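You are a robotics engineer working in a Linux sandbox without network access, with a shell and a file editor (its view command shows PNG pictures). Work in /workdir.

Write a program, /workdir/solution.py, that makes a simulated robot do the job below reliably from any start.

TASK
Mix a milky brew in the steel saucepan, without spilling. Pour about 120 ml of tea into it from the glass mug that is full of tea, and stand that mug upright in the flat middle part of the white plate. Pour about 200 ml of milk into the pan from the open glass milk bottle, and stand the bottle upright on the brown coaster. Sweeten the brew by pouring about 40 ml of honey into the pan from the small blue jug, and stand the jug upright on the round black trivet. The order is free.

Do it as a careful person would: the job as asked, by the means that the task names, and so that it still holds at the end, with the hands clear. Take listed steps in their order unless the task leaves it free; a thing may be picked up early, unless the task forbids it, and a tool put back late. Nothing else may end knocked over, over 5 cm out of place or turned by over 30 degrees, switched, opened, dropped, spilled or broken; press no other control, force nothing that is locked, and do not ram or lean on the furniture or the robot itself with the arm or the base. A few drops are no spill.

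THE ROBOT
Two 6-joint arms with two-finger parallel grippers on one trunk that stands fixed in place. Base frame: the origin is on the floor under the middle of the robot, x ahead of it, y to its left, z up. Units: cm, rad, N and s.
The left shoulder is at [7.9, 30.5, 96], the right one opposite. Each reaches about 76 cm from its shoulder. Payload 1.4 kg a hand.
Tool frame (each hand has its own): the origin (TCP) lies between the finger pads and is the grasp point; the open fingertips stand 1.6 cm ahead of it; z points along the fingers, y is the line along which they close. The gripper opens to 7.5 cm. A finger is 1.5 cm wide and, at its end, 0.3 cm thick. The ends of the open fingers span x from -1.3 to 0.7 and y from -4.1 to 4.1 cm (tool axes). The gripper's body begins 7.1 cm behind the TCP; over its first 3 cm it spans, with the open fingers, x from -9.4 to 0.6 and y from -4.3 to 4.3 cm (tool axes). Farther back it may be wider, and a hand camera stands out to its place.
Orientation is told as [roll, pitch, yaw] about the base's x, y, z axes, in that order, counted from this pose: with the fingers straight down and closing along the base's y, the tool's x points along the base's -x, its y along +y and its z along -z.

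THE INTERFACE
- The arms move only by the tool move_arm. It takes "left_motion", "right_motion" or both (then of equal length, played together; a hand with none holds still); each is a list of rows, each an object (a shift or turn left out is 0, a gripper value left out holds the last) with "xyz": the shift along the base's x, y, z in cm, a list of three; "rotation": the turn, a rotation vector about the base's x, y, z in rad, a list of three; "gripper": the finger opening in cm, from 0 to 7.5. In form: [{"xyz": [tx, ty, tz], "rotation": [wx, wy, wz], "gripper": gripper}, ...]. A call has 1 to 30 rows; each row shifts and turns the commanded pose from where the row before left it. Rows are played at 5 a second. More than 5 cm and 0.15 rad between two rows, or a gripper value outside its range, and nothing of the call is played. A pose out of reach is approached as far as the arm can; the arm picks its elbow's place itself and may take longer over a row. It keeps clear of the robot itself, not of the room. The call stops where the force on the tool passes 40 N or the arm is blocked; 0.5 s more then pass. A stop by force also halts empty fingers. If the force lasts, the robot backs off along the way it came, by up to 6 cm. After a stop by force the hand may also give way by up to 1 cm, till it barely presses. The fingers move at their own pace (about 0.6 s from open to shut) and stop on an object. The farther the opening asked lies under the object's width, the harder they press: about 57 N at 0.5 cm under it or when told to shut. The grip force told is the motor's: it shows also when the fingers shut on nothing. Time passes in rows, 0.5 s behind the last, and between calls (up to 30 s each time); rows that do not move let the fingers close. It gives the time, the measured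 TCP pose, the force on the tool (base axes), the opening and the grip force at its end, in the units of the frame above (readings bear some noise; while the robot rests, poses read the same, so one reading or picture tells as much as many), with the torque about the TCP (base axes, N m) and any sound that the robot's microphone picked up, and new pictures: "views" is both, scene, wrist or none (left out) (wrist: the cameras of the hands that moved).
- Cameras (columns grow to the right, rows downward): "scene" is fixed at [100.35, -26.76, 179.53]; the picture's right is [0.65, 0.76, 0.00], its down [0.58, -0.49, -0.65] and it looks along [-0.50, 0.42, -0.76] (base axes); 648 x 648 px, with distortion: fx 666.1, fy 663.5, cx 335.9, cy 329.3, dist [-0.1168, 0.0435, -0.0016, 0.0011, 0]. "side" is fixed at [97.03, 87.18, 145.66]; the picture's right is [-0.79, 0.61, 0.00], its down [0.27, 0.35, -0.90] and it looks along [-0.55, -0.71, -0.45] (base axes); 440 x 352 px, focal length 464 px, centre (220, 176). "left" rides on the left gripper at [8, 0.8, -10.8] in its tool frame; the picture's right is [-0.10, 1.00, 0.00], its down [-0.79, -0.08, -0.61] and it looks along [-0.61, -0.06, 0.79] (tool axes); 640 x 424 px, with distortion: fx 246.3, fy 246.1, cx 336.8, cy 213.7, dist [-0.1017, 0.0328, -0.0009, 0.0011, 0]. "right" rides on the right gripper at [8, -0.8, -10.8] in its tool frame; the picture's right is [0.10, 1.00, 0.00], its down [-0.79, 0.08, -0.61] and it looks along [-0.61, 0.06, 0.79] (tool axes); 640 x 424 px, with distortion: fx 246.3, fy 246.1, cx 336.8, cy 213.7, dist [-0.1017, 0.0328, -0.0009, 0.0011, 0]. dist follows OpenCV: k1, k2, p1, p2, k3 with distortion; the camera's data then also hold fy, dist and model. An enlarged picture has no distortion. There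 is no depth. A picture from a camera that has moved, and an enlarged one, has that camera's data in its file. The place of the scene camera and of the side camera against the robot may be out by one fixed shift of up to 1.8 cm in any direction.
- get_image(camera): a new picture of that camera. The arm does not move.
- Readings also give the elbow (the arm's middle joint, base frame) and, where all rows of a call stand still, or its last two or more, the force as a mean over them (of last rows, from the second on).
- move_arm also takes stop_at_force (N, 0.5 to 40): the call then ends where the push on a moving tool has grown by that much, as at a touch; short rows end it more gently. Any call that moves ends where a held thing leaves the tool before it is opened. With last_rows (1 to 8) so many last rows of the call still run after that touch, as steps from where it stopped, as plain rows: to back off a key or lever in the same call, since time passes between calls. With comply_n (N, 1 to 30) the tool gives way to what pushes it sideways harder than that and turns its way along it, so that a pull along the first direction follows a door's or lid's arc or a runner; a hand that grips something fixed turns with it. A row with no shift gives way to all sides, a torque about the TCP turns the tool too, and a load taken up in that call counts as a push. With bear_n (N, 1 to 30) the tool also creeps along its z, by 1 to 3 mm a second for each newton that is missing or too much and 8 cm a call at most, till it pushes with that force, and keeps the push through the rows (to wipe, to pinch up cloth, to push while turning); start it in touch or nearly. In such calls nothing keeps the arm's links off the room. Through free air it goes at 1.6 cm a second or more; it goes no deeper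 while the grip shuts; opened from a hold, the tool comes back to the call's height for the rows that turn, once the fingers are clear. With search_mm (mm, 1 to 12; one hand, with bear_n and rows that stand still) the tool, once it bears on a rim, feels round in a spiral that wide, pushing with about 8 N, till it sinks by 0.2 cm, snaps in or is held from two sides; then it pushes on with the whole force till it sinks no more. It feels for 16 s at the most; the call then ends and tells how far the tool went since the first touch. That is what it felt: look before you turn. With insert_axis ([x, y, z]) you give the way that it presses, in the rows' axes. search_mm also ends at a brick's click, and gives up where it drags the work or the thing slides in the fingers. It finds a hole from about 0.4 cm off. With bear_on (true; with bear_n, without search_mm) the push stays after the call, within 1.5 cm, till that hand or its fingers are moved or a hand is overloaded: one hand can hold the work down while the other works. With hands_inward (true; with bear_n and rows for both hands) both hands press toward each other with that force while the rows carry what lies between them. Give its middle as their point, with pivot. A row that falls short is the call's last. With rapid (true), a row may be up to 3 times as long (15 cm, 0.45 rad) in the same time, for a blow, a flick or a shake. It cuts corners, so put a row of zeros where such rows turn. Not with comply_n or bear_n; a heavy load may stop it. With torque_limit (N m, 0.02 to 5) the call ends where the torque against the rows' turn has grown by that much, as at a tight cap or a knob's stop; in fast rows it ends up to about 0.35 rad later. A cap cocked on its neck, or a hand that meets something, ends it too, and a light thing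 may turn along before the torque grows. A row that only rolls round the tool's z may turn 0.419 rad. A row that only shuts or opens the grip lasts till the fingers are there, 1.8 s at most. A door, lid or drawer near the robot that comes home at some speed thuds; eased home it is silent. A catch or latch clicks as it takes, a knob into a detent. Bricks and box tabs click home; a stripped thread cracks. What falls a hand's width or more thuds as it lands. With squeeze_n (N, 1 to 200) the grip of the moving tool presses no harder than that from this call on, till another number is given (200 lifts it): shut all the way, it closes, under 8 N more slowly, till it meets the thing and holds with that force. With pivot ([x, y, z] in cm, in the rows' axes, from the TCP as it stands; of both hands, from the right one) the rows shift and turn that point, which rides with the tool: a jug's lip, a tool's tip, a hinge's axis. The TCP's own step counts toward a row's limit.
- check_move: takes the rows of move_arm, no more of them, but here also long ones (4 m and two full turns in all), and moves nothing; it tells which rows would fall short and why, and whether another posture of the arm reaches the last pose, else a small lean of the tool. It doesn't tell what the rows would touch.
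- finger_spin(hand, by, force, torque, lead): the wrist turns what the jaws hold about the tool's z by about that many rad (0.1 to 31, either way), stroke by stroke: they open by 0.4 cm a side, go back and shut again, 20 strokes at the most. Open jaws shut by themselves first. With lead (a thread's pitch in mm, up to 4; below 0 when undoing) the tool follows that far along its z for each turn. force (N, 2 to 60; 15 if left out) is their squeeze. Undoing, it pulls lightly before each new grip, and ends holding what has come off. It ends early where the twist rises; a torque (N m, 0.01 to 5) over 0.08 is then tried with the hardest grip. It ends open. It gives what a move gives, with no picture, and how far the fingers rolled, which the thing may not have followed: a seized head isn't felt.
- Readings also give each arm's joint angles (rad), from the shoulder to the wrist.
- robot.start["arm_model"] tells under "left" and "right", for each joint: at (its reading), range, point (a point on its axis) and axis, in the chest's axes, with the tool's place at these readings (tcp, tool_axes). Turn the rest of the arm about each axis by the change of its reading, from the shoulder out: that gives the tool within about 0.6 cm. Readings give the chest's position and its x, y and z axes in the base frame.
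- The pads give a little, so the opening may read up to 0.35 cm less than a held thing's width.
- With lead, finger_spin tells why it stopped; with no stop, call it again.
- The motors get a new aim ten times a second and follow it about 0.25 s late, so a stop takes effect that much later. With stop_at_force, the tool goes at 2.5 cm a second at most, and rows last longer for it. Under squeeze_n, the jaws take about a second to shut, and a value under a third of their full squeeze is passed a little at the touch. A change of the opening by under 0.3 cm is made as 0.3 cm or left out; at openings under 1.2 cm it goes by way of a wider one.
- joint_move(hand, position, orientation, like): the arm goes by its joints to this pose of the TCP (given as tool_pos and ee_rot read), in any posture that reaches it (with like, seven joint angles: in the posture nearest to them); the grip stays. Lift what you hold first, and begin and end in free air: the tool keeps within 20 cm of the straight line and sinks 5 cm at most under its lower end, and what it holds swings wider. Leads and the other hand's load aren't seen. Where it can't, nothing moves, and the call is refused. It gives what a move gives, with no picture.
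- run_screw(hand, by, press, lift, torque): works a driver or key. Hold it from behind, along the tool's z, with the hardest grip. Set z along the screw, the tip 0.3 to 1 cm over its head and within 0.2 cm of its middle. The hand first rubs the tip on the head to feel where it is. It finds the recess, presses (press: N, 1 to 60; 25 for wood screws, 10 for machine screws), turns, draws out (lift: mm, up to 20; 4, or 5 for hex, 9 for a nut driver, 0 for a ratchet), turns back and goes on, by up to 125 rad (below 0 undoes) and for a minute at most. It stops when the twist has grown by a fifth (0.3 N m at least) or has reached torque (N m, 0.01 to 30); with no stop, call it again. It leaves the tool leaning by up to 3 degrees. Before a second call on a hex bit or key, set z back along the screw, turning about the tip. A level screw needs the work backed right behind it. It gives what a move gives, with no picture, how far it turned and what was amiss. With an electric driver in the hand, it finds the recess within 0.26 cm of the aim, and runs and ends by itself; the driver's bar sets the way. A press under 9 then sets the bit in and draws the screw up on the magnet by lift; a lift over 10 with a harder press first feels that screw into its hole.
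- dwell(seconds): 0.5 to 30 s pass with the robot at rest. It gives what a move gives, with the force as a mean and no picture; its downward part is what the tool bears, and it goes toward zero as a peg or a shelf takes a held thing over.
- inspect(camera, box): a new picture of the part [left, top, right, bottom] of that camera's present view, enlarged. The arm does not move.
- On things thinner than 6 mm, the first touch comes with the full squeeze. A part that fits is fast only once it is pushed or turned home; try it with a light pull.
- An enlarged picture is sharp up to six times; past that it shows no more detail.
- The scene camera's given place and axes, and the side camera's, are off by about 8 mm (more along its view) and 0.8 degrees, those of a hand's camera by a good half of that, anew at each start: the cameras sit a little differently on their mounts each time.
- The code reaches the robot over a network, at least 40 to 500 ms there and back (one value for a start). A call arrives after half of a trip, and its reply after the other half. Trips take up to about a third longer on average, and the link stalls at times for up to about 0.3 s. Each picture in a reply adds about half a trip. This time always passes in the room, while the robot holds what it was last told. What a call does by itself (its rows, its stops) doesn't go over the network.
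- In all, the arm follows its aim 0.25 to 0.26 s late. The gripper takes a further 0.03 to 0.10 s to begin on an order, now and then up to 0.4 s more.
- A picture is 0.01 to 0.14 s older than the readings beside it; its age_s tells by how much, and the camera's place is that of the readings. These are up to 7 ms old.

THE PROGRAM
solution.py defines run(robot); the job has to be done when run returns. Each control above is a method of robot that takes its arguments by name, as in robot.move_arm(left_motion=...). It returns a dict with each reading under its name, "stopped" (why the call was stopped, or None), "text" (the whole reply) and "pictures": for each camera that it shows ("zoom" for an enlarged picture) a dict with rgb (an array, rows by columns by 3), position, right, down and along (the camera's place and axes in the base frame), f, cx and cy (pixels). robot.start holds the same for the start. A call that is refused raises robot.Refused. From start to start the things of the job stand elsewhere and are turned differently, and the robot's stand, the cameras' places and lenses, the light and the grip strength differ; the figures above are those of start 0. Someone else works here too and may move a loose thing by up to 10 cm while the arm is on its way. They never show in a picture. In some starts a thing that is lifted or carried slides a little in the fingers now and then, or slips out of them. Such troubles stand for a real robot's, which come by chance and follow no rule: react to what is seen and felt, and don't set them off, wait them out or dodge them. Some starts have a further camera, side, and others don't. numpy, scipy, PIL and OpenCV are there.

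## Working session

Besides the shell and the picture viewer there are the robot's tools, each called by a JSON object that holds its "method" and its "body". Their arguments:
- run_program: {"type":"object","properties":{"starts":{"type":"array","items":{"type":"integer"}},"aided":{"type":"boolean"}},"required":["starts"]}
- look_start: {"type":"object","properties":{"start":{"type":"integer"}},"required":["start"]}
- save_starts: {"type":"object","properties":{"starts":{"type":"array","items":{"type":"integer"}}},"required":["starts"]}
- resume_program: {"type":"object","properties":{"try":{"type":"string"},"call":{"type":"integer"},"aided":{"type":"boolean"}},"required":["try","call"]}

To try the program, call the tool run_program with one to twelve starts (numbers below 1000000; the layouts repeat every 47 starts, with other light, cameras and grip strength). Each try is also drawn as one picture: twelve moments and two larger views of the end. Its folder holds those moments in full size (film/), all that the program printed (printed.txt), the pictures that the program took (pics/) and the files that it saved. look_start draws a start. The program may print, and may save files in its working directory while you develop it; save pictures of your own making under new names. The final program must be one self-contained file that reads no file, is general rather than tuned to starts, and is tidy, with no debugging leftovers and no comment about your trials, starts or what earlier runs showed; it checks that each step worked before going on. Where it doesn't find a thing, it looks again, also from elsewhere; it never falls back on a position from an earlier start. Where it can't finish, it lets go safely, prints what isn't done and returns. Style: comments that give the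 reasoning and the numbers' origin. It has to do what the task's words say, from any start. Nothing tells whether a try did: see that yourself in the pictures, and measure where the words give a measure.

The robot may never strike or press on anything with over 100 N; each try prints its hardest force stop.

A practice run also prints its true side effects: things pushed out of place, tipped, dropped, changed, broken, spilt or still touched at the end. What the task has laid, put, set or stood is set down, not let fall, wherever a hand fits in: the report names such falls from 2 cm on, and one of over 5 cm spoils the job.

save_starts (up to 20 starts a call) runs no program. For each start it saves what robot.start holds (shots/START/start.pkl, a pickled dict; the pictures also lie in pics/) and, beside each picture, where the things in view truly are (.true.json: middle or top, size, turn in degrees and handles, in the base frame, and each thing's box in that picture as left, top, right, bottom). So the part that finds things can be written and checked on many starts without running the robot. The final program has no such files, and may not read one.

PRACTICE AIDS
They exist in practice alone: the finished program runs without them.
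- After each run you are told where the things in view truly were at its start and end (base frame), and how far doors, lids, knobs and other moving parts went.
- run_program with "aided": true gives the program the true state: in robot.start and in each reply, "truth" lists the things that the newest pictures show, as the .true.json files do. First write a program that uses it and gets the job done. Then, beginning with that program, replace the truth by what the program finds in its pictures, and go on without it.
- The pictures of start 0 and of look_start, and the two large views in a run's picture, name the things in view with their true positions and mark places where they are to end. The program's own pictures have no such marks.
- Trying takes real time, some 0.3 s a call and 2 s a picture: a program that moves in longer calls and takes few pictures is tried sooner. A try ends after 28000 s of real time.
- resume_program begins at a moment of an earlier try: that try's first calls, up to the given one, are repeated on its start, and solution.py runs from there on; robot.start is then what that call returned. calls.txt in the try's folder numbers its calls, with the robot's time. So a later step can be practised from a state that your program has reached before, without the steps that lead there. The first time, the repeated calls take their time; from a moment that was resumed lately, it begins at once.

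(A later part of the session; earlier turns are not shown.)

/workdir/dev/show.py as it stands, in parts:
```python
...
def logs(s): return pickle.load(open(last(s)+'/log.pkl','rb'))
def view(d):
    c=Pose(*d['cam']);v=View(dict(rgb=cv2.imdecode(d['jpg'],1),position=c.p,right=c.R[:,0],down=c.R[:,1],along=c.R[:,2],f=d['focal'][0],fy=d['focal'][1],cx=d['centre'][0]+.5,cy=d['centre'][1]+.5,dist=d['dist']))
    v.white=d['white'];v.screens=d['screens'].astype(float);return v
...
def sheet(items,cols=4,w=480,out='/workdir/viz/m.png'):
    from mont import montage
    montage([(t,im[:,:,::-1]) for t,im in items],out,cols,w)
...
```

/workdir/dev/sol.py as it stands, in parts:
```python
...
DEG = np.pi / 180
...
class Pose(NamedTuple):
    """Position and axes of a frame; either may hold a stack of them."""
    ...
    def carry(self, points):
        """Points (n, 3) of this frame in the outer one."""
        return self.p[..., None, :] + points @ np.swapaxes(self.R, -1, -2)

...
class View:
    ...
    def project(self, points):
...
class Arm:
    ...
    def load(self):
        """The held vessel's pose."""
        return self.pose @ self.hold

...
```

```bash
cd /workdir; cat dev/p13.py dev/mkcal.py; echo ----; cat dev/p13x.py; echo ----; grep -l -i "CAL" runs/*/printed.txt | tr '\n' ' '; echo; for f in $(grep -l -i "CAL" runs/*/printed.txt); do echo "== $f"; cut -c1-300 $f | head -8; done
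```

```text
CAL=__CAL__
def main(robot):
    key=np.r_[robot.start['left_tool_pos'],robot.start['pictures']['scene']['position']]
    plan=next(v for p,v in CAL if np.abs(np.array(p)-key).max()<0.15)
    global plan_pour
    real=plan_pour
    def off(g,T):
        SHAPES['pan2']=SHAPES['pan']
        try: return max((real(g,dict(T,pan2=T['pan'],pan=upright(T['pan'].p+d,0))) for d in ([-10,20,0],[-8,-34,0],[-16,0,0])),key=lambda P:P.worth)
        finally: del SHAPES['pan2']
    C=Cook(robot);u=C.unfinished
    for v in plan:
        if v[0]=='*': plan_pour=off;v=v[1:];C.unfinished=lambda:[v] if v not in C.poured else [];C.put=(lambda put:lambda arm:put(arm) if v not in C.poured else 1/0)(C.put)
        else: C.unfinished=lambda:[n for n in u() if n==v]
        try: C.work()
        except ZeroDivisionError: say('CAL',v);break
        C.begin=lambda:None
    say('t',round(max(a.time for a in C.arms.values())),'calls',len(LOG))
import pickle,sys,numpy as np
plan=eval(sys.argv[1]);out=[]
for s,v in plan.items():
    st=pickle.load(open(f'/workdir/shots/{s}/start.pkl','rb'));out.append((np.r_[st['left_tool_pos'],st['pictures']['scene']['position']].round(2).tolist(),v))
open('p13x.py','w').write(open('p13.py').read().replace('__CAL__',repr(out)))
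----

CAL=[([29.08, 37.76, 88.47, 75.53, -35.65, 185.81], ['*jug']), ([29.99, 24.62, 88.49, 51.15, -96.51, 181.45], ['*jug']), ([28.89, 37.49, 88.93, 84.75, 53.17, 187.4], ['*jug']), ([30.63, 30.1, 88.54, 73.82, 54.17, 169.56], ['*jug']), ([29.22, 37.61, 88.46, 9.37, 51.32, 188.01], ['*jug']), ([30.57, 29.99, 88.46, 43.0, -101.37, 184.92], ['*jug']), ([30.7, 29.75, 88.45, 93.57, 59.08, 154.86], ['*jug']), ([30.8, 29.76, 103.31, 92.51, -47.07, 181.68], ['*jug']), ([30.6, 30.0, 88.46, 72.19, 97.69, 214.18], ['mug', '*jug']), ([30.8, 30.06, 88.48, 4.28, 1.69, 147.44], ['mug', '*jug']), ([30.54, 29.82, 88.41, 15.61, 54.84, 181.79], ['mug', '*jug']), ([30.69, 30.21, 88.53, 85.86, -70.26, 158.76], ['mug', '*jug'])]
def main(robot):
    key=np.r_[robot.start['left_tool_pos'],robot.start['pictures']['scene']['position']]
    plan=next(v for p,v in CAL if np.abs(np.array(p)-key).max()<0.15)
    global plan_pour
    real=plan_pour
    def off(g,T):
        SHAPES['pan2']=SHAPES['pan']
        try: return max((real(g,dict(T,pan2=T['pan'],pan=upright(T['pan'].p+d,0))) for d in ([-10,20,0],[-8,-34,0],[-16,0,0])),key=lambda P:P.worth)
        finally: del SHAPES['pan2']
    C=Cook(robot);u=C.unfinished
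    for v in plan:
        if v[0]=='*': plan_pour=off;v=v[1:];C.unfinished=lambda:[v] if v not in C.poured else [];C.put=(lambda put:lambda arm:put(arm) if v not in C.poured else 1/0)(C.put)
        else: C.unfinished=lambda:[n for n in u() if n==v]
        try: C.work()
        except ZeroDivisionError: say('CAL',v);break
        C.begin=lambda:None
    say('t',round(max(a.time for a in C.arms.values())),'calls',len(LOG))
----
runs/005_start0/printed.txt runs/005_start35/printed.txt runs/009_start0/printed.txt runs/009_start19/printed.txt runs/009_start29/printed.txt runs/009_start37/printed.txt runs/009_start4/printed.txt runs/009_start5/printed.txt runs/012_start7/printed.txt runs/019_start0/printed.txt runs/019_start11/printed.txt runs/020_start0/printed.txt runs/020_start11/printed.txt runs/023_start1/printed.txt runs/024_start2/printed.txt runs/024_start6/printed.txt runs/025_start0/printed.txt runs/025_start1/printed.txt runs/025_start10/printed.txt runs/025_start4/printed.txt runs/025_start6/printed.txt runs/025_start8/printed.txt runs/026_start0/printed.txt runs/026_start1/printed.txt runs/026_start10/printed.txt runs/026_start4/printed.txt runs/026_start53/printed.txt runs/026_start8/printed.txt runs/027_start0/printed.txt runs/027_start1/printed.txt runs/027_start10/printed.txt runs/027_start4/printed.txt runs/027_start53/printed.txt runs/027_start8/printed.txt runs/028_start0/printed.txt runs/028_start1/printed.txt runs/028_start12/printed.txt runs/028_start13/printed.txt runs/028_start14/printed.txt runs/028_start15/printed.txt runs/028_start16/printed.txt runs/028_start17/printed.txt runs/028_start19/printed.txt runs/028_start26/printed.txt runs/028_start3/printed.txt runs/028_start8/printed.txt runs/029_start1/printed.txt runs/029_start12/printed.txt runs/029_start14/printed.txt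 runs/029_start15/printed.txt runs/029_start16/printed.txt runs/029_start20/printed.txt runs/029_start21/printed.txt runs/029_start22/printed.txt runs/029_start23/printed.txt runs/029_start24/printed.txt runs/029_start27/printed.txt runs/029_start8/printed.txt runs/030_start18/printed.txt runs/030_start28/printed.txt runs/030_start30/printed.txt runs/030_start31/printed.txt runs/030_start32/printed.txt runs/030_start33/printed.txt runs/030_start36/printed.txt runs/030_start38/printed.txt runs/030_start39/printed.txt runs/030_start40/printed.txt runs/030_start41/printed.txt runs/030_start42/printed.txt runs/031_start43/printed.txt runs/031_start44/printed.txt runs/031_start45/printed.txt runs/031_start46/printed.txt runs/031_start47/printed.txt runs/031_start48/printed.txt runs/031_start49/printed.txt runs/031_start50/printed.txt runs/031_start51/printed.txt runs/031_start52/printed.txt runs/031_start54/printed.txt runs/031_start55/printed.txt runs/032_start18/printed.txt runs/032_start30/printed.txt runs/032_start31/printed.txt runs/032_start33/printed.txt runs/032_start36/printed.txt runs/032_start39/printed.txt runs/032_start43/printed.txt runs/032_start44/printed.txt runs/032_start45/printed.txt runs/032_start46/printed.txt runs/032_start51/printed.txt runs/032_start52/printed.txt runs/033_start100/printed.txt runs/033_start101/printed.txt runs/033_start102/printed.txt runs/033_start103/printed.txt runs/033_start104/printed.txt runs/033_start105/printed.txt runs/033_start106/printed.txt runs/033_start129/printed.txt runs/033_start94/printed.txt runs/033_start95/printed.txt runs/033_start96/printed.txt runs/033_start97/printed.txt runs/034_start107/printed.txt runs/034_start108/printed.txt runs/034_start109/printed.txt runs/034_start110/printed.txt runs/034_start111/printed.txt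 runs/034_start113/printed.txt runs/034_start114/printed.txt runs/034_start115/printed.txt runs/034_start116/printed.txt runs/034_start117/printed.txt runs/034_start149/printed.txt runs/034_start176/printed.txt 
== runs/005_start0/printed.txt
{'mug': (array([51.94852814,  6.74852814, 90.        ]), np.float64(-2.356194490192345)), 'pan': (array([57. , 25.2, 90. ]), np.float64(-1.5707963267948966)), 'plate': (array([ 44.9, -16.2,  90. ]), np.float64(-1.6929693744344996)), 'bottle': (array([61.6, 47.4, 90. ]), np.float64(1.6057029118347832
left t 1.7 at [ 26.13  37.69 100.67] err [-0.04 -0.05 -0.33] [-0.1  0.6  0.1] F [-0.4, -1.3, -2.2] [0.0, -0.02, 0.05] 7.5 0.0
left t 4.5 at [ 29.95  30.06 119.52] err [-0.05  0.06 -0.48] [ 0.1  1.  -0.1] F [-0.5, -0.9, -0.1] [0.07, 0.11, 0.01] 7.5 0.1
right t 6.3 at [ 27.6  -29.94 100.77] err [ 0.02  0.02 -0.23] [-0.   0.7  0.1] F [2.5, -0.2, -0.5] [-0.02, -0.02, 0.0] 7.5 0.1
right t 9.5 at [ 29.86 -30.   119.68] err [-0.14  0.   -0.32] [-0.1  0.8  0.2] F [-1.2, -0.6, -5.4] [-0.03, -0.03, 0.09] 7.5 0.0
bottle [44.48769739 40.32028899 99.14001644] [ 0.23104743 -0.11977234  2.12521998  0.22671827 -0.09329762 -0.07238174]
left t 12.0 at [ 29.97  30.03 114.97] err [-0.03  0.03 -0.03] [ 0.1  0.2 -0.1] F [0.6, -0.4, 3.6] [0.02, 0.12, -0.01] 7.5 0.1
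left t 15.3 at [ 44.23  40.02 114.76] err [-0.26 -0.3  -0.24] [-0.1  0.5 -0.7] F [-2.5, -1.1, -3.3] [-0.05, 0.06, -0.02] 7.5 0.1
== runs/005_start35/printed.txt
{'mug': (array([56.94852814, 11.74852814, 90.        ]), np.float64(-2.356194490192345)), 'pan': (array([62. , 30.2, 90. ]), np.float64(-1.5707963267948966)), 'plate': (array([54., -6., 90.]), np.float64(-1.5707963267948966)), 'bottle': (array([67.1, 47.7, 90. ]), np.float64(-1.6755160819145565)), '
left t 1.7 at [ 27.58  29.96 100.65] err [-0.02 -0.04 -0.35] [ 0.   0.6 -0.1] F [0.1, 0.5, -3.1] [-0.03, -0.07, -0.02] 7.5 0.0
left t 4.4 at [ 29.85  30.1  119.53] err [-0.15  0.1  -0.47] [-0.1  1.2  0. ] F [0.2, -0.9, -2.7] [-0.03, 0.06, -0.02] 7.5 0.0
right t 6.2 at [ 27.5  -30.26 100.65] err [-0.09 -0.02 -0.35] [ 0.   0.8 -0.1] F [-1.8, -0.2, -3.2] [-0.01, -0.08, -0.01] 7.5 0.2
right t 9.0 at [ 29.88 -29.9  119.63] err [-0.12  0.1  -0.37] [0.3 0.9 0.2] F [-0.5, -2.0, -0.4] [0.03, 0.08, 0.06] 7.5 0.0
bottle [49.98769739 40.62028899 99.14001644] [ 0.20329899  0.08742679  1.92116894  0.22535534 -0.11518067 -0.0895371 ]
left t 11.0 at [ 29.93  30.05 115.1 ] err [-0.07  0.05  0.1 ] [-0.1  0.5 -0.2] F [0.0, -0.2, 3.8] [0.01, 0.1, 0.03] 7.5 0.1
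left t 14.9 at [ 49.72  40.38 114.92] err [-0.27 -0.24 -0.08] [-0.1  0.3 -0.6] F [-4.9, -1.6, -4.9] [0.02, 0.04, -0.07] 7.5 0.1
== runs/009_start0/printed.txt
Traceback (most recent call last):
  File "solution.py", line 1069, in run
    try: (globals().get('main') or _run)(Spy(robot))
         ~~~~~~~~~~~~~~~~~~~~~~~~~~~~~~~^^^^^^^^^^^^
  File "solution.py", line 1083, in main
    z=E.close('scene',n,robot.truth[n],3.5);keep('true',z,n,robot.truth[n])
                        ~~~~~~~~~~~^^^
KeyError: 'trivet'
== runs/009_start19/printed.txt
Traceback (most recent call last):
  File "solution.py", line 1069, in run
    try: (globals().get('main') or _run)(Spy(robot))
         ~~~~~~~~~~~~~~~~~~~~~~~~~~~~~~~^^^^^^^^^^^^
  File "solution.py", line 1083, in main
    z=E.close('scene',n,robot.truth[n],3.5);keep('true',z,n,robot.truth[n])
                        ~~~~~~~~~~~^^^
KeyError: 'trivet'
== runs/009_start29/printed.txt
Traceback (most recent call last):
  File "solution.py", line 1069, in run
    try: (globals().get('main') or _run)(Spy(robot))
         ~~~~~~~~~~~~~~~~~~~~~~~~~~~~~~~^^^^^^^^^^^^
  File "solution.py", line 1083, in main
    z=E.close('scene',n,robot.truth[n],3.5);keep('true',z,n,robot.truth[n])
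                        ~~~~~~~~~~~^^^
KeyError: 'trivet'
== runs/009_start37/printed.txt
Traceback (most recent call last):
  File "solution.py", line 1069, in run
    try: (globals().get('main') or _run)(Spy(robot))
         ~~~~~~~~~~~~~~~~~~~~~~~~~~~~~~~^^^^^^^^^^^^
  File "solution.py", line 1083, in main
    z=E.close('scene',n,robot.truth[n],3.5);keep('true',z,n,robot.truth[n])
                        ~~~~~~~~~~~^^^
KeyError: 'trivet'
== runs/009_start4/printed.txt
Traceback (most recent call last):
  File "solution.py", line 1069, in run
    try: (globals().get('main') or _run)(Spy(robot))
         ~~~~~~~~~~~~~~~~~~~~~~~~~~~~~~~^^^^^^^^^^^^
  File "solution.py", line 1083, in main
    z=E.close('scene',n,robot.truth[n],3.5);keep('true',z,n,robot.truth[n])
                        ~~~~~~~~~~~^^^
KeyError: 'trivet'
== runs/009_start5/printed.txt
Traceback (most recent call last):
  File "solution.py", line 1069, in run
    try: (globals().get('main') or _run)(Spy(robot))
         ~~~~~~~~~~~~~~~~~~~~~~~~~~~~~~~^^^^^^^^^^^^
  File "solution.py", line 1083, in main
    z=E.close('scene',n,robot.truth[n],3.5);keep('true',z,n,robot.truth[n])
                        ~~~~~~~~~~~^^^
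KeyError: 'trivet'
== runs/012_start7/printed.txt
Traceback (most recent call last):
  File "solution.py", line 1337, in main
    a.go(home);w=weigh(a,1.5,3);say(k,'up',w[::2].ravel(),'down',w[1::2].ravel(),'mean',w.mean(0).round(3).tolist(),'dither',dither(a,1.5),dither(a,1.5))
                 ~~~~~^^^^^^^^^
  File "solution.py", line 1323, in weigh
    a.step_through(tool_pose(a.hand,q+sgn*d*np.array([.4,.8,1,.8,.6,.4,.2,.1,0,0])[:,None]))
    ~~~~~~~~~~~~~~^^^^^^^^^^^^^^^^^^^^^^^^^^^^^^^^^^^^^^^^^^^^^^^^^^^^^^^^^^^^^^^^^^^^^^^^^^
  File "solution.py", line 1083, in step_through
== runs/019_start0/printed.txt
leg left (8.5, 0.0, (80, 74)) 1.4 True
held 6.24 ([40.5, 23.4, 99.0], 64.0, 11) [40.09 22.32 93.51] 4.969018651220368
first 14.999999999999998 ([44.7, 26.6, 107.5], 0.0, 21)
Traceback (most recent call last):
  File "solution.py", line 1363, in run
    try: (globals().get('main') or _run)(Spy(robot))
         ~~~~~~~~~~~~~~~~~~~~~~~~~~~~~~~^^^^^^^^^^^^
  File "solution.py", line 1398, in main
== runs/019_start11/printed.txt
leg left (8.5, 0.0, (80, 74)) -0.1 True
held 5.96 ([43.8, 30.0, 98.4], -80.0, 11) [44.29 31.05 93.19] 7.247974612739451
first 14.999999999999998 ([49.4, 30.1, 106.6], 2.0, 18)
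Traceback (most recent call last):
  File "solution.py", line 1363, in run
    try: (globals().get('main') or _run)(Spy(robot))
         ~~~~~~~~~~~~~~~~~~~~~~~~~~~~~~~^^^^^^^^^^^^
  File "solution.py", line 1398, in main
== runs/020_start0/printed.txt
leg left (8.5, 0.0, (80, 74)) 1.4 True
held 6.16 ([40.8, 23.4, 99.4], 64.0, 11) [40.44 22.33 93.87] 5.551123596422337
Traceback (most recent call last):
  File "solution.py", line 1156, in drive
    self.step_through(Pose(np.stack([np.interp(at, run, column) for column in path.p.T], -1),
    ~~~~~~~~~~~~~~~~~^^^^^^^^^^^^^^^^^^^^^^^^^^^^^^^^^^^^^^^^^^^^^^^^^^^^^^^^^^^^^^^^^^^^^^^^
== runs/020_start11/printed.txt
leg left (8.5, 0.0, (80, 74)) -0.1 True
held 6.08 ([43.8, 29.8, 98.9], -81.0, 12) [44.23 30.67 93.75] 8.597871180624487
first 14.999999999999998 ([49.4, 30.1, 106.8], 0.0, 18)
39 73.8 39.3 41; 43 76.2 41.7 44; 47 78.5 45.7 47; 51 80.9 49.7 51; 55 83.3 54.0 56; 59 85.7 57.6 59; 63 88.1 62.0 63; 
put [43.11 20.33 90.  ] -80 ([42.3, 20.7, 95.0], -80.0, 0)
leg right (7.0, 6.0, (20, 26)) 0.4 False
held 1.21 ([42.8, 19.2, 97.3], -79.0, 24) [42.37 22.09 93.01] 0.4370837407925371
Traceback (most recent call last):
== runs/023_start1/printed.txt
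jug l -0.4 top 87.7 85 Traceback (most recent call last):
  File "solution.py", line 1254, in travel
    legs, room = arm.mover().route(arm.aim, end, without(self.things, arm.vessel))
                 ~~~~~~~~~~~~~~~~~^^^^^^^^^^^^^^^^^^^^^^^^^^^^^^^^^^^^^^^^^^^^^^^^
  File "solution.py", line 860, in route
    ends = min(self.clearance(chain(start, end), things), 2.5)
                              ~~~~~^^^^^^^^^^^^
  File "solution.py", line 94, in chain
== runs/024_start2/printed.txt
not where it was: jug
jug top 84.4; not where it was: mug
mug 204 -> 149 bias 4.3; bottle 366 -> 125 bias 20.8; t 913 476 calls 555
== runs/024_start6/printed.txt
not where it was: pan, mug
not where it was: jug
not where it was: jug
not where it was: jug
not where it was: jug
not where it was: jug
not where it was: jug
not where it was: jug
== runs/025_start0/printed.txt
jug top 88.9; mug 209 -> 129 bias 0.6; Not done: bottle
t 546 calls 331
== runs/025_start1/printed.txt
held like this, the jug can't be tilted over the pan
the left arm finds no clear way
the left arm finds no clear way
the left arm finds no clear way
the left arm finds no clear way
the left arm finds no clear way
the left arm finds no clear way
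the left arm finds no clear way
== runs/025_start10/printed.txt
jug top 98.0; mug 194 -> 123 bias 3.4; bottle 327 -> 193 bias 0.3; not where it was: coaster
not where it was: bottle
not where it was: coaster
< truncated lines 202-279 >
...ng left the tool; the
Trouble: the fingers shut to 0.0 cm on the mug
mug 202 -> 116 bias 1.8; Trouble: the left hand stays 1.6 cm short of its aim
ling of the above exception, another exception occurred:

Traceback (most recent call last):
  File "solution.py", line 1988, in work
== runs/027_start1/printed.txt
Trouble: the right arm was stopped: stopped in row 9 (right hand): the arm was blocked; the command
Trouble: not where it was: pan
jug top 88.6; Trouble: not where it was: coaster
Trouble: the right hand stays 2.0 cm short of its aim
ling of the above exception, another exception occurred:

Traceback (most recent call last):
  File "solution.py", line 1988, in work
== runs/027_start10/printed.txt
jug top 85.0; Trouble: the right arm was stopped: stopped in row 5 (right hand): the arm was blocked; the command
Trouble: the right hand stays 1.5 cm short of its aim
mug 205 -> 115 bias 4.1; bottle 328 -> 172 bias 14.0; t 615 calls 397
== runs/027_start4/printed.txt
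jug top 84.8; mug 205 -> 118 bias 6.6; bottle 330 -> 218 bias 3.8; t 546 calls 376
== runs/027_start53/printed.txt
jug top 87.2; Trouble: the right hand stays 1.8 cm short of its aim
Trouble: not where it was: coaster
mug 207 -> 112 bias 5.0; bottle 328 -> 189 bias 6.5; t 623 calls 403
== runs/027_start8/printed.txt
jug top 83.3; mug 195 -> 124 bias 2.5; Trouble: the right arm was stopped: stopped in row 7 (right hand): the held thing left the tool; th
Trouble: not where it was: pan
Trouble: not where it was: pan
Trouble: the right hand stays 4.1 cm short of its aim
ling of the above exception, another exception occurred:

Traceback (most recent call last):
  File "solution.py", line 1988, in work
== runs/028_start0/printed.txt
Trouble: the jug slipped out of the left hand
jug top 88.3; CAL jug
== runs/028_start1/printed.txt
jug top 88.9; mug 199 -> 120 bias 2.3; Trouble: the bottle has swung in the fingers, and needs another way of pouring
Trouble: held like this, the bottle can't be tilted over the pan
Trouble: held like this, the bottle can't be tilted over the pan
Trouble: the bottle has swung in the fingers, and needs another way of pouring
ling of the above exception, another exception occurred:

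Traceback (most recent call last):
  File "solution.py", line 2012, in work
== runs/028_start12/printed.txt
jug top 87.3; mug 197 -> 113 bias 0.9; Trouble: the bottle slipped out of the left hand
Trouble: the bottle has swung in the fingers, and needs another way of pouring
bottle 331 -> 197 bias 5.0; t 781 calls 388
== runs/028_start13/printed.txt
jug top 89.7; CAL jug
== runs/028_start14/printed.txt
Trouble: the jug slipped out of the left hand
jug top 86.2; mug 196 -> 123 bias -0.7; bottle 327 -> 209 bias 0.7; Trouble: the left hand doesn't see the bottle before it
t 719 calls 497
== runs/028_start15/printed.txt
jug top 83.1; mug 199 -> 115 bias 2.7; Trouble: the bottle slipped out of the left hand
Trouble: the bottle slipped out of the left hand
Not done: bottle
t 580 calls 385
== runs/028_start16/printed.txt
Trouble: the jug slipped out of the right hand
jug top 84.6; mug 213 -> 121 bias 2.9; Trouble: the bottle slipped out of the left hand
Trouble: the bottle slipped out of the left hand
Trouble: the bottle has slid too far in the fingers, and is to be taken anew
ling of the above exception, another exception occurred:

Traceback (most recent call last):
  File "solution.py", line 2012, in work
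== runs/028_start17/printed.txt
jug top 83.9; mug 203 -> 112 bias 2.7; bottle 330 -> 192 bias 6.7; Trouble: stopped in row 6 (right hand): the arm was blocked; the commanded pose is now the measured
t 746 calls 403
== runs/028_start19/printed.txt
bottle 334 -> 217 bias 6.0; CAL bottle
== runs/028_start26/printed.txt
jug top 88.9; CAL jug
== runs/028_start3/printed.txt
mug 185 -> 112 bias 1.9; CAL mug
== runs/028_start8/printed.txt
jug top 83.5; mug 200 -> 113 bias 2.8; Trouble: the right hand stays 2.4 cm short of its aim
Trouble: the bottle has slid too far in the fingers, and is to be taken anew
bottle 333 -> 206 bias 6.1; t 761 calls 431
== runs/029_start1/printed.txt
bottle 264 -> 212 bias -1.5; mug 201 -> 111 bias 3.7; CAL mug
t 280 calls 171
== runs/029_start12/printed.txt
bottle 317 -> 186 bias 0.7; mug 204 -> 112 bias 4.0; CAL mug
t 333 calls 165
== runs/029_start14/printed.txt
bottle 340 -> 207 bias 3.6; jug top 85.6; CAL jug
t 238 calls 167
== runs/029_start15/printed.txt
Trouble: the bottle slipped out of the left hand
bottle 315 -> 192 bias 0.3; jug top 84.0; CAL jug
t 415 calls 292
== runs/029_start16/printed.txt
bottle 312 -> 218 bias 0.8; mug 201 -> 114 bias 3.5; CAL mug
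t 266 calls 180
== runs/029_start20/printed.txt
bottle 279 -> 199 bias -0.3; Trouble: the left arm finds no clear way
Trouble: the left arm finds no clear way
Trouble: the left arm finds no clear way
jug top 85.5; CAL jug
t 595 calls 329
== runs/029_start21/printed.txt
bottle 357 -> 215 bias 0.4; mug 200 -> 114 bias 3.9; CAL mug
t 297 calls 181
== runs/029_start22/printed.txt
bottle 322 -> 214 bias 0.5; jug top 84.9; CAL jug
t 326 calls 217
== runs/029_start23/printed.txt
bottle 332 -> 201 bias 3.2; jug top 85.4; CAL jug
t 340 calls 260
== runs/029_start24/printed.txt
bottle 311 -> 193 bias 9.2; CAL bottle
t 174 calls 119
== runs/029_start27/printed.txt
bottle 338 -> 202 bias 3.4; CAL bottle
t 180 calls 103
== runs/029_start8/printed.txt
bottle 316 -> 234 bias 3.5; mug 186 -> 114 bias 1.4; CAL mug
t 409 calls 243
== runs/030_start18/printed.txt
Trouble: not where it was: bottle
Trouble: not where it was: bottle
Trouble: stopped in row 3 (left hand): the arm was blocked; the commanded pose is now the measured 
jug top 85.3; Trouble: the right arm finds no clear way
Trouble: the right arm finds no clear way
Trouble: the right arm finds no clear way
Trouble: the right hand stays 2.7 cm short of its aim
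ling of the above exception, another exception occurred:
== runs/030_start28/printed.txt
jug top 84.0; Trouble: the mug has slid too far in the fingers, and is to be taken anew
Trouble: not where it was: pan
mug 203 -> 117 bias 4.0; bottle 336 -> 208 bias 2.8; t 627 calls 427
== runs/030_start30/printed.txt
jug top 85.2; mug 199 -> 127 bias 4.7; Trouble: stopped in row 4 (left hand): the arm was blocked; the commanded pose is now the measured 
Trouble: stopped in row 4 (left hand): the arm was blocked; the commanded pose is now the measured 
Trouble: stopped in row 6 (left hand): the arm was blocked; the commanded pose is now the measured 
Trouble: stopped in row 5 (left hand): the arm was blocked; the commanded pose is now the measured 
Trouble: stopped in row 16 (left hand): the arm was blocked; the commanded pose is now the measured
bottle 340 -> 207 bias -2.2; t 807 calls 488
== runs/030_start31/printed.txt
jug top 92.0; mug 199 -> 113 bias 4.1; bottle 339 -> 206 bias 7.5; t 595 calls 406
== runs/030_start32/printed.txt
jug top 81.4; Trouble: not where it was: coaster
Trouble: not where it was: coaster
Trouble: the left hand has lost sight of the mug
mug 202 -> 112 bias 2.9; bottle 338 -> 213 bias 6.0; t 853 calls 565
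== runs/030_start33/printed.txt
jug top 82.3; Trouble: the left arm finds no clear way
Trouble: the left arm finds no clear way
Trouble: the left arm finds no clear way
Trouble: the left arm finds no clear way
Trouble: the left arm finds no clear way
Trouble: the left arm finds no clear way
Trouble: the left arm finds no clear way
ling of the above exception, another exception occurred:
== runs/030_start36/printed.txt
jug top 83.4; mug 206 -> 113 bias 3.7; bottle 341 -> 190 bias 4.6; Trouble: not where it was: bottle
Not done: bottle
t 672 calls 510
== runs/030_start38/printed.txt
jug top 83.1; mug 199 -> 113 bias 3.7; bottle 342 -> 213 bias 4.3; t 678 calls 437
== runs/030_start39/printed.txt
jug top 80.0; mug 196 -> 111 bias 2.9; bottle 202 -> 167 bias 7.7; t 723 calls 457
== runs/030_start40/printed.txt
jug top 82.5; Trouble: the jug slipped out of the left hand
mug 198 -> 114 bias 3.2; Trouble: the bottle slipped out of the left hand
bottle 344 -> 189 bias 3.3; t 1214 calls 626
== runs/030_start41/printed.txt
Trouble: the jug slipped out of the left hand
jug top 81.9; mug 213 -> 118 bias 4.7; bottle 346 -> 199 bias 5.0; t 880 calls 493
== runs/030_start42/printed.txt
jug top 82.1; mug 206 -> 114 bias 2.5; bottle 340 -> 201 bias 4.8; t 500 calls 384
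== runs/031_start43/printed.txt
jug top 88.2; CAL jug
t 148 calls 90
== runs/031_start44/printed.txt
jug top 88.0; CAL jug
t 132 calls 99
== runs/031_start45/printed.txt
jug top 83.9; CAL jug
t 260 calls 132
== runs/031_start46/printed.txt
jug top 89.6; CAL jug
t 244 calls 140
== runs/031_start47/printed.txt
jug top 86.7; CAL jug
t 138 calls 92
== runs/031_start48/printed.txt
Trouble: the left hand stays 3.0 cm short of its aim
Trouble: the left hand stays 2.1 cm short of its aim
jug top 88.5; CAL jug
t 469 calls 253
== runs/031_start49/printed.txt
jug top 88.8; CAL jug
t 220 calls 127
== runs/031_start50/printed.txt
jug top 87.9; CAL jug
t 148 calls 87
== runs/031_start51/printed.txt
mug 209 -> 117 bias 2.9; Trouble: stopped in row 4 (right hand): the arm was blocked; the commanded pose is now the measured
Trouble: stopped in row 6 (right hand): the arm was blocked; the commanded pose is now the measured
Trouble: stopped in row 6 (right hand): the arm was blocked; the commanded pose is now the measured
Trouble: stopped in row 7 (right hand): the arm was blocked; the commanded pose is now the measured
jug top 88.6; CAL jug
t 517 calls 337
== runs/031_start52/printed.txt
mug 204 -> 126 bias -7.9; Trouble: the left hand stays 3.1 cm short of its aim
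Trouble: the left hand stays 3.8 cm short of its aim
Trouble: the left hand stays 4.1 cm short of its aim
Trouble: not where it was: plate, coaster
Trouble: not where it was: coaster
Trouble: not where it was: coaster
Trouble: not where it was: coaster
ling of the above exception, another exception occurred:
== runs/031_start54/printed.txt
mug 203 -> 112 bias 3.1; jug top 83.8; CAL jug
t 391 calls 235
== runs/031_start55/printed.txt
mug 203 -> 112 bias 2.4; jug top 87.0; CAL jug
t 263 calls 185
== runs/032_start18/printed.txt
jug top 83.0; Trouble: the mug has slid in the fingers
mug 205 -> 118 bias 1.7; Trouble: the bottle slipped out of the left hand
bottle 336 -> 205 bias 4.5; t 939 calls 468
== runs/032_start30/printed.txt
jug top 84.8; mug 204 -> 115 bias 2.3; bottle 344 -> 200 bias 3.5; t 636 calls 378
== runs/032_start31/printed.txt
jug top 83.2; mug 210 -> 116 bias 3.8; bottle 339 -> 196 bias 3.8; t 617 calls 411
== runs/032_start33/printed.txt
jug top 81.1; mug 209 -> 113 bias 3.9; bottle 348 -> 187 bias 3.3; t 589 calls 373
== runs/032_start36/printed.txt
jug top 81.1; mug 206 -> 110 bias 3.2; bottle 338 -> 199 bias 3.7; t 640 calls 435
== runs/032_start39/printed.txt
jug top 79.5; Trouble: the mug has slid too far in the fingers, and is to be taken anew
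mug 202 -> 112 bias 3.4; bottle 348 -> 196 bias 3.4; t 736 calls 467
== runs/032_start43/printed.txt
jug top 80.0; mug 207 -> 116 bias 2.2; Trouble: not where it was: pan
Trouble: the left hand has lost sight of the bottle
bottle 348 -> 199 bias 3.1; t 638 calls 363
== runs/032_start44/printed.txt
jug top 80.1; Trouble: the jug slipped out of the right hand
Trouble: the jug slipped out of the right hand
mug 205 -> 111 bias 3.6; bottle 343 -> 195 bias 3.4; t 681 calls 438
== runs/032_start45/printed.txt
jug top 79.0; mug 205 -> 117 bias 1.5; bottle 347 -> 199 bias 7.3; t 786 calls 395
== runs/032_start46/printed.txt
jug top 81.8; mug 207 -> 112 bias 2.4; bottle 347 -> 223 bias 5.9; t 694 calls 389
== runs/032_start51/printed.txt
jug top 78.8; mug 210 -> 116 bias 1.5; bottle 346 -> 215 bias 6.0; t 648 calls 399
== runs/032_start52/printed.txt
jug top 79.8; mug 205 -> 114 bias 1.1; bottle 333 -> 193 bias 3.7; t 671 calls 430
== runs/033_start100/printed.txt
jug top 85.1; mug 205 -> 114 bias 5.6; bottle 338 -> 210 bias 1.2; t 616 calls 364
== runs/033_start101/printed.txt
jug top 79.8; mug 205 -> 114 bias 3.6; bottle 340 -> 201 bias 3.9; t 914 calls 473
== runs/033_start102/printed.txt
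jug top 79.6; bottle 342 -> 193 bias 4.4; Not done: mug
t 525 calls 314
== runs/033_start103/printed.txt
jug top 75.7; mug 211 -> 119 bias 3.4; bottle 355 -> 197 bias 1.9; t 686 calls 372
== runs/033_start104/printed.txt
jug top 80.8; mug 198 -> 118 bias 2.2; bottle 340 -> 204 bias 3.8; t 580 calls 373
== runs/033_start105/printed.txt
mug 207 -> 120 bias 2.1; Trouble: not where it was: pan
jug top 80.7; Trouble: not where it was: pan
bottle 339 -> 214 bias 4.4; t 516 calls 342
== runs/033_start106/printed.txt
jug top 79.5; mug 208 -> 116 bias 4.5; bottle 337 -> 210 bias 4.1; t 787 calls 439
== runs/033_start129/printed.txt
jug top 80.5; Trouble: the left arm finds no clear way
Trouble: the left hand stays 8.3 cm short of its aim
mug 196 -> 117 bias 2.6; bottle 339 -> 200 bias 15.0; t 622 calls 396
== runs/033_start94/printed.txt
jug top 79.9; mug 211 -> 121 bias 5.2; bottle 336 -> 209 bias 4.4; t 639 calls 345
== runs/033_start95/printed.txt
jug top 79.6; mug 195 -> 116 bias 3.1; bottle 336 -> 200 bias 4.6; t 663 calls 393
== runs/033_start96/printed.txt
Trouble: the jug slipped out of the right hand
jug top 82.8; mug 208 -> 116 bias 3.6; bottle 342 -> 201 bias 4.2; t 757 calls 508
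== runs/033_start97/printed.txt
jug top 79.9; mug 198 -> 118 bias 2.5; bottle 344 -> 208 bias 4.0; t 510 calls 326
== runs/034_start107/printed.txt
jug top 80.3; mug 208 -> 115 bias 4.1; bottle 343 -> 200 bias 4.8; t 596 calls 371
== runs/034_start108/printed.txt
jug top 83.5; mug 207 -> 115 bias 3.3; bottle 344 -> 200 bias 4.0; t 669 calls 421
== runs/034_start109/printed.txt
jug top 80.0; mug 211 -> 117 bias 3.7; bottle 346 -> 200 bias 5.0; t 733 calls 367
== runs/034_start110/printed.txt
jug top 79.8; mug 209 -> 120 bias 3.1; bottle 338 -> 204 bias 3.6; t 625 calls 373
== runs/034_start111/printed.txt
jug top 80.4; mug 202 -> 118 bias 2.3; bottle 333 -> 200 bias 5.3; t 644 calls 423
== runs/034_start113/printed.txt
jug top 79.5; mug 198 -> 117 bias 3.0; bottle 333 -> 208 bias 4.6; t 818 calls 538
== runs/034_start114/printed.txt
jug top 78.3; Trouble: the mug has slid too far in the fingers, and is to be taken anew
mug 204 -> 114 bias 1.5; bottle 341 -> 197 bias 4.2; t 757 calls 504
== runs/034_start115/printed.txt
jug top 79.9; mug 206 -> 122 bias 4.0; bottle 336 -> 204 bias 3.6; t 580 calls 374
== runs/034_start116/printed.txt
jug top 78.7; mug 207 -> 113 bias 3.7; bottle 337 -> 184 bias 6.0; t 711 calls 371
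== runs/034_start117/printed.txt
Trouble: stopped in row 5 (right hand): the force on the tool passed its limit at 40 N (the reading
jug top 78.1; mug 200 -> 124 bias 0.9; bottle 345 -> 205 bias 4.6; t 722 calls 416
== runs/034_start149/printed.txt
jug top 79.7; mug 204 -> 117 bias 2.6; bottle 341 -> 191 bias 5.2; t 752 calls 385
== runs/034_start176/printed.txt
mug 209 -> 120 bias 2.3; jug top 80.9; bottle 342 -> 203 bias 4.1; t 774 calls 416
```

```bash
cd /workdir; grep -r -i -l "spil" runs/*/*.txt | head -20; for r in runs/02[4-8]_start{0,53,6} runs/01[0-9]* runs/020*; do [ -f $r/out.txt ] && { echo "== $r"; grep -h -E "amber|top jug|honey" $r/out.txt | tr '\n' ';' | cut -c1-400; echo; }; done
```

```text
== runs/025_start0
amber 57 57.0 0.04;amber 59 58.4 0.16;amber 61 60.6 0.09;amber 63 62.4 0.05;amber 65 64.2 0.04;amber 67 66.6 0.02;amber 69 68.5 0.15;amber 71 70.8 0.5;top jug 88.9 read 91.0;

== runs/026_start0

== runs/027_start0

== runs/028_start0
amber 57 56.8 0.0;amber 59 58.9 0.0;amber 61 61.0 0.0;amber 63 63.1 0.0;amber 65 65.0 0.0;amber 67 67.0 0.0;amber 69 68.8 0.25;amber 71 70.7 0.54;top jug 88.3 read 88.4;

== runs/026_start53

== runs/027_start53
amber 57 57.6 0.0;amber 59 59.1 0.0;amber 61 61.1 0.0;amber 63 62.9 0.0;amber 65 65.0 0.0;amber 67 66.6 0.08;amber 69 69.2 0.45;top jug 87.2 read 87.9;

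== runs/024_start6

== runs/025_start6
amber 57 56.9 0.07;amber 59 57.5 0.01;amber 61 60.1 0.03;amber 63 62.6 0.03;amber 65 64.1 0.05;amber 67 67.2 0.05;amber 69 68.1 0.04;amber 71 70.2 0.05;amber 73 73.6 0.05;amber 75 75.7 0.42;top jug 93.3 read 94.5;

== runs/010_start0

== runs/010_start19

== runs/010_start29

== runs/010_start4

== runs/010_start5

== runs/011_start0

== runs/012_start0

== runs/012_start7

== runs/013_start7

== runs/014_start7

== runs/015_start7

== runs/016_start7

== runs/017_start7

== runs/018_start7

== runs/019_start0

== runs/019_start11

== runs/020_start0

== runs/020_start11
```

```bash
cd /workdir/dev; export OMP_NUM_THREADS=1 OPENBLAS_NUM_THREADS=1; time python3 t76.py "03[0234]"; cat spy.py p11.py; grep -n "def pour_honey" -A 22 src_031/g_cook.py; grep -n "def tilt_till" -A 16 src_031/g_cook.py
```

```text
/030_start30 [107, 106, 107] [28, 34] poured 76
/030_start31 [104, 104, 105] [] poured 
/030_start32 [112, 112, 112, 112] [32] poured 80
/030_start36 [107, 107] [34] poured 73
/030_start38 [113, 114, 112, 114, 113] [33] poured 80
/030_start39 [109, 109, 109] [] poured 
/030_start40 [110, 109, 109, 109] [31, 31, 32, 31, 31, 31] poured 78
/030_start41 [104, 103, 104, 104, 105, 105, 104, 106] [] poured 
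/032_start30 [107, 106, 107] [38, 42] poured 67
/032_start31 [104, 104, 105] [37] poured 67
/032_start36 [107, 107] [38] poured 69
/032_start39 [109, 109, 109] [] poured 
/032_start43 [109] [42] poured 67
/032_start45 [107, 106, 110] [24] poured 84
/032_start51 [101, 101, 112] [45] poured 60
/032_start52 [101, 104, 106] [] poured 
033_start100 [110, 107] [47] poured 62
033_start101 [102, 110] [37] poured 69
033_start102 [105] [41] poured 64
033_start103 [111, 110, 109] [46, 44] poured 65
033_start104 [109, 109, 109, 107] [] poured 
033_start105 [110, 109, 110] [43] poured 67
033_start129 [102, 109, 102] [44] poured 60
/033_start94 [107, 107] [44] poured 63
/033_start95 [109, 111] [38] poured 72
/033_start96 [109, 110, 109, 110, 104] [] poured 
/033_start97 [108] [49] poured 59
034_start107 [105, 107] [39] poured 67
034_start108 [111] [35] poured 76
034_start109 [96, 99, 102, 106] [] poured 
034_start111 [112, 111] [47] poured 64
034_start113 [] [40] poured 
034_start115 [] [42] poured 
034_start176 [106, 107, 102] [33] poured 72


# ---- development wrapper
import pickle, sys, traceback, time
WAIT={}
np.set_printoptions(precision=2, suppress=True, linewidth=220)
exec('''NAMES={'glass mug':'mug','steel saucepan':'pan','glass milk bottle':'bottle','milk jug':'jug','white plate':'plate','coaster':'coaster','trivet':'trivet'}''')
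def truth_map(truth):
    T={}
    for t in truth or []:
        n=NAMES.get(t['name'])
        if not n or n in T: continue
        c=np.array(t.get('centre',t.get('top')),float);y=np.radians(t['yaw'])
        c=c-heading(y)*{'mug':1.2,'pan':9.2,'jug':1.85}.get(n,0);c[2]=t['foot_top_z'][0] if 'foot_top_z' in t else 90
        T[n]=upright(c,y)
    return T
LOG=[];OUT=[sys.stdout];VIEWS=[]
TR=[0]
def say(*a,**k):
    print(*[str(x)[:90] for x in a],file=OUT[0],**k);print(*a)
    TR[0]+=a[0]=='Trouble:'
    if TR[0]>=7 and a[0]=='Trouble:': raise RuntimeError('dev stop')
def jpg(rgb): return cv2.imencode('.jpg',rgb,[cv2.IMWRITE_JPEG_QUALITY,96,cv2.IMWRITE_JPEG_SAMPLING_FACTOR,cv2.IMWRITE_JPEG_SAMPLING_FACTOR_444])[1]
def keep(tag,view,name=None,pose=None,**more):
    "log a view with a fitted pose"
    if not hasattr(view,'_jpg'): view._jpg=jpg(view.rgb)
    VIEWS.append(dict(tag=tag,call=len(LOG),jpg=view._jpg,cam=tuple(view.camera),focal=view.focal,centre=view.centre,dist=view.dist,white=view.white,
        screens=view.screens.astype(np.float32),name=name,pose=None if pose is None else tuple(pose),**more))
    return len(VIEWS)-1
class Spy:
    def __init__(s,robot): s._r=robot;s.start=robot.start;s.Refused=robot.Refused;s.truth=truth_map(robot.start.get('truth'));s.raw=robot.start.get('truth')
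    def __getattr__(s,k):
        f=getattr(s._r,k)
        def g(**kw):
            if len(LOG)>760: raise RuntimeError('dev cap')
            t0=time.time();r=f(**kw);WAIT[k]=WAIT.get(k,0)+time.time()-t0;s.last=r;LOG.append((k,kw,{a:b for a,b in r.items() if a!='pictures'}))
            if r.get('truth'): s.truth.update(truth_map(r['truth']));s.raw=r['truth']
            if k=='move_arm':
                h='left' if 'left_motion' in kw else 'right'
                print(f"   #{len(LOG)} t={r['time_s']} {h} n={len(kw[h+'_motion'])}",np.array(r[h+'_tool_pos']),'F',np.array(r[h+'_contact_force']),'w',r[h+'_grip_width'],r[h+'_grasp_force'],r['stopped'] or '',
                      *[f'{a}: {b}' for a,b in r.items() if not a.startswith(('left_','right_','chest')) and a not in('pictures','text','time_s','stopped','truth') and 'allow a turn' not in a])
            return r
        return g
_run=globals().get('run')
def run(robot):
    OUT[0]=sys.stdout;sys.stdout=open('out.txt','w')
    try: (globals().get('main') or _run)(Spy(robot))
    except Exception: traceback.print_exc(file=sys.stdout);print(traceback.format_exc(limit=-2)[-400:],file=OUT[0])
    print('wait',{k:round(v) for k,v in WAIT.items()},'cpu',round(time.process_time()))
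    pickle.dump((LOG,VIEWS),open('log.pkl','wb'));sys.stdout.close();sys.stdout=OUT[0]
def main(robot):
    C=Cook(robot)
    _s=C.survey
    def survey():
        _s()
        if robot.truth and not hasattr(C,'told'):
            C.told=1
            for n,p in C.things.items(): print('map',n,p.p-robot.truth[n].p,round(wrap(azimuth_of(p.R[:,0])-azimuth_of(robot.truth[n].R[:,0]))/DEG))
    C.survey=survey
    C.work()
    say('t',round(max(a.time for a in C.arms.values())),'calls',len(LOG))
313:    def pour_honey(self, arm, pour):
314-        """The jug hides its level, so it is tilted until honey shows in its spout. The first 4 degrees
315-        beyond that bring the honey over the lip, and each further one pours 2.5 ml."""
316-        name, job = arm.vessel, JOBS[arm.vessel]
317-        self.check_hold(arm, pour)
318-        if self.honey_top is None:
319-            onset, start = self.tilt_till_honey_shows(arm, pour)
320-            self.honey_top = onset + (4 + job.millilitres / 2.5) * DEG
321-        else:
322-            start = job.dry * DEG
323-            self.lean(arm, pour, pour.tilts[0], start)
324-        top, self.left[name] = self.honey_top, job.usual - job.millilitres
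325-        self.tip(arm, pour, np.linspace(start, top, 10)[1:], job.usual - job.millilitres / 2)
326-        for _ in range(2):
327-            arm.wait(1.5)
328-            self.see_hold(arm)
329-            self.tip(arm, pour, [top] * 3, self.left[name])
330-        print("top jug", round(top / DEG, 1), "read", round(np.arccos(arm.load().R[2, 2]) / DEG, 1))  # DEV
331-        say("jug top", round(top / DEG, 1), end="; ")  # DEV
332-        self.tip(arm, pour, top - np.arange(1, 7) * 4 * DEG, self.left[name])
333-        arm.wait(2.0)  # the last thread of honey breaks off
334-        self.lean(arm, pour, top - 24 * DEG, pour.tilts[0])
335-
299:    def tilt_till_honey_shows(self, arm, pour):
300-        """Tilts the jug in steps of 2 degrees. Gives the tilt at which honey first filled 0.3 square cm
301-        of the spout, and the tilt reached. The first two pictures tell what shows without honey."""
302-        tilts, areas = np.arange(53, 74, 2) * DEG, []
303-        self.lean(arm, pour, pour.tilts[0], tilts[0] - 2 * DEG)
304-        for tilt in tilts:
305-            self.tip(arm, pour, [tilt] * 3, JOBS["jug"].usual)
306-            areas.append(amber_area(self.see_hold(arm), arm.load()))
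307-            print("amber", round(tilt / DEG), round(np.arccos(arm.load().R[2, 2]) / DEG, 1), round(areas[-1], 2))  # DEV
308-            enough = max(areas[:2]) + 0.3
309-            if areas[-1] > enough:
310-                return np.interp(enough, areas[-2:], [tilt - 2 * DEG, tilt]), tilt
311-        return tilts[-1], tilts[-1]
312-
313-    def pour_honey(self, arm, pour):
314-        """The jug hides its level, so it is tilted until honey shows in its spout. The first 4 degrees
315-        beyond that bring the honey over the lip, and each further one pours 2.5 ml."""
real	0m11.733s
user	0m10.435s
sys	0m1.198s
```

```bash
cd /workdir/dev; diff src_031/d_x.py src_033/d_x.py; grep -h -E "amber|top jug" ../runs/031_start43/out.txt ../runs/032_start43/out.txt | tr '\n' ';'; echo
python3 - <<'EOF'
import json
for r in ['034_start107','034_start111','034_start176','034_start108','033_start100','033_start103']:
    import glob
    f=sorted(glob.glob(f'/workdir/runs/{r}/pics/*scene*.json'))[:1]
    print(r,f and json.load(open(f[0])).get('position'), open(f'/workdir/runs/{r}/out.txt').readline()[:150])
EOF
ls ../runs/034_start107/pics | head -5; head -5 ../runs/034_start107/calls.txt
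```

```text
12c12
<     drops = np.arange(-0.9, 2.0, 0.03)
---
>     drops = np.arange(-0.9, 5.0, 0.03)  # then it would hang by its rim
14c14
<     best = (scores - 0.08 * np.minimum(np.abs(drops) / 0.3, 1) - 0.03 * np.abs(drops)).argmax()
---
>     best = (scores - np.interp(np.abs(drops), [0, 0.3, 2], [0, 0.09, 0.14])).argmax()
57c57
<     step = view.colour(points - 0.12 * pose.R[:, 2]) - view.colour(points + 0.12 * pose.R[:, 2])
---
>     step, wide = (view.colour(points - half * pose.R[:, 2]) - view.colour(points + half * pose.R[:, 2]) for half in (0.12, 0.36))
59,62c59,64
<         # Milk hides all behind it, so in each column its level is the lowest edge. Above 7.5 cm the
<         # hand's shadow has edges too; there it is enough that the milk is smooth just below.
<         edge = np.tanh((step ** 2).sum(-1) / 0.1 ** 2) * bare
<         below = np.maximum(np.maximum.accumulate(edge * ((levels < 7.5) & likely)[:, None]), 0.7 * edge)
---
>         # Milk hides all behind it, so in each column its level is the lowest sharp edge. From 6.5 cm up
>         # the hand shades it; there it is enough that the milk is smooth just below.
>         size = np.linalg.norm(step, axis=-1)
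>         sharp = size - np.clip(((wide * unit(step)).sum(-1) - size) / 2, 0, size)
>         edge = np.tanh((sharp / 0.07) ** 2) * bare
>         below = np.maximum(np.maximum.accumulate(edge * ((levels < 6.5) & likely)[:, None]), 0.7 * edge)
amber 53 52.8 0.13;amber 55 55.2 0.07;amber 57 57.1 0.06;amber 59 59.3 0.07;amber 61 61.1 0.06;amber 63 63.3 0.11;amber 65 65.3 0.07;amber 67 67.2 0.09;amber 69 69.0 0.67;top jug 88.2 read 88.2;amber 53 53.2 0.17;amber 55 54.8 0.16;amber 57 56.9 0.19;amber 59 59.4 0.09;amber 61 61.0 0.15;amber 63 63.0 0.79;top jug 80.0 read 80.8;
034_start107 [98.0, -14.55, 190.63]    #1 t=2.6 left n=10 [24.91 36.32 99.62] F [-0.3  0.7 -1.8] w 7.5 0.1 

034_start111 [93.27, -46.22, 175.1]    #1 t=2.6 left n=10 [25.98 30.03 99.69] F [ 0.3  0.1 -2.2] w 7.5 0.0 

034_start176 [4.75, 56.43, 185.93]    #1 t=2.7 left n=10 [26.07 30.01 99.74] F [ 0.2 -1.8 -1.1] w 7.5 0.0 

034_start108 [26.86, -58.48, 216.31]    #1 t=2.6 left n=10 [25.91 30.07 99.68] F [ 0.4  0.1 -2. ] w 7.5 0.1 

033_start100 [57.48, -49.32, 180.89]    #1 t=2.6 left n=10 [24.93 36.41 99.62] F [-1.2  0.  -2.6] w 7.5 0.0 

033_start103 [38.25, -39.12, 190.32]    #1 t=2.7 left n=10 [24.92 36.21 99.8 ] F [-1.9  0.  -2.7] w 7.5 0.1 

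000_left.json
000_left.png
000_right.json
000_right.png
000_scene.json
1 2.6 s move_arm
2 5.8 s move_arm
3 8.3 s move_arm
4 11.7 s move_arm
5 11.8 s get_image
```

```bash
cd /workdir/dev; export OMP_NUM_THREADS=1; cat > t77.py <<'EOF'
from show import *
items=[]
for r in sys.argv[1].split(','):
    L,V=logs(r);X=[d for d in V if d['tag']=='hold' and d['name']=='jug']
    X=[(np.arccos(min(1,Pose(*d['pose']).R[2,2]))/DEG,d) for d in X];X=[x for x in X if 52<x[0]]
    X=X[-7:]
    for t,d in X:
        v=view(d);p=Pose(*d['pose']);c=v.project(p.carry(np.array([[-2.3,0,9.9]])))[0].astype(int)
        im=cv2.getRectSubPix(v.rgb,(170,170),tuple(map(float,c)))[::-1,::-1,::-1]
        tr=[x for x in L[d['call']-1][2].get('truth') or [] if 'jug' in x['name']]
        items.append((f"{r[:3]}_{r[9:]} {t:.0f} T{tr[0]['tilt'] if tr else ''} t{d['t']:.0f}",(255*(im/255.)**.6).astype(np.uint8)))
sheet(items,7,260)
EOF
python3 t77.py 031_start43,032_start43,031_start44,032_start44
```

```text
(no output)
```

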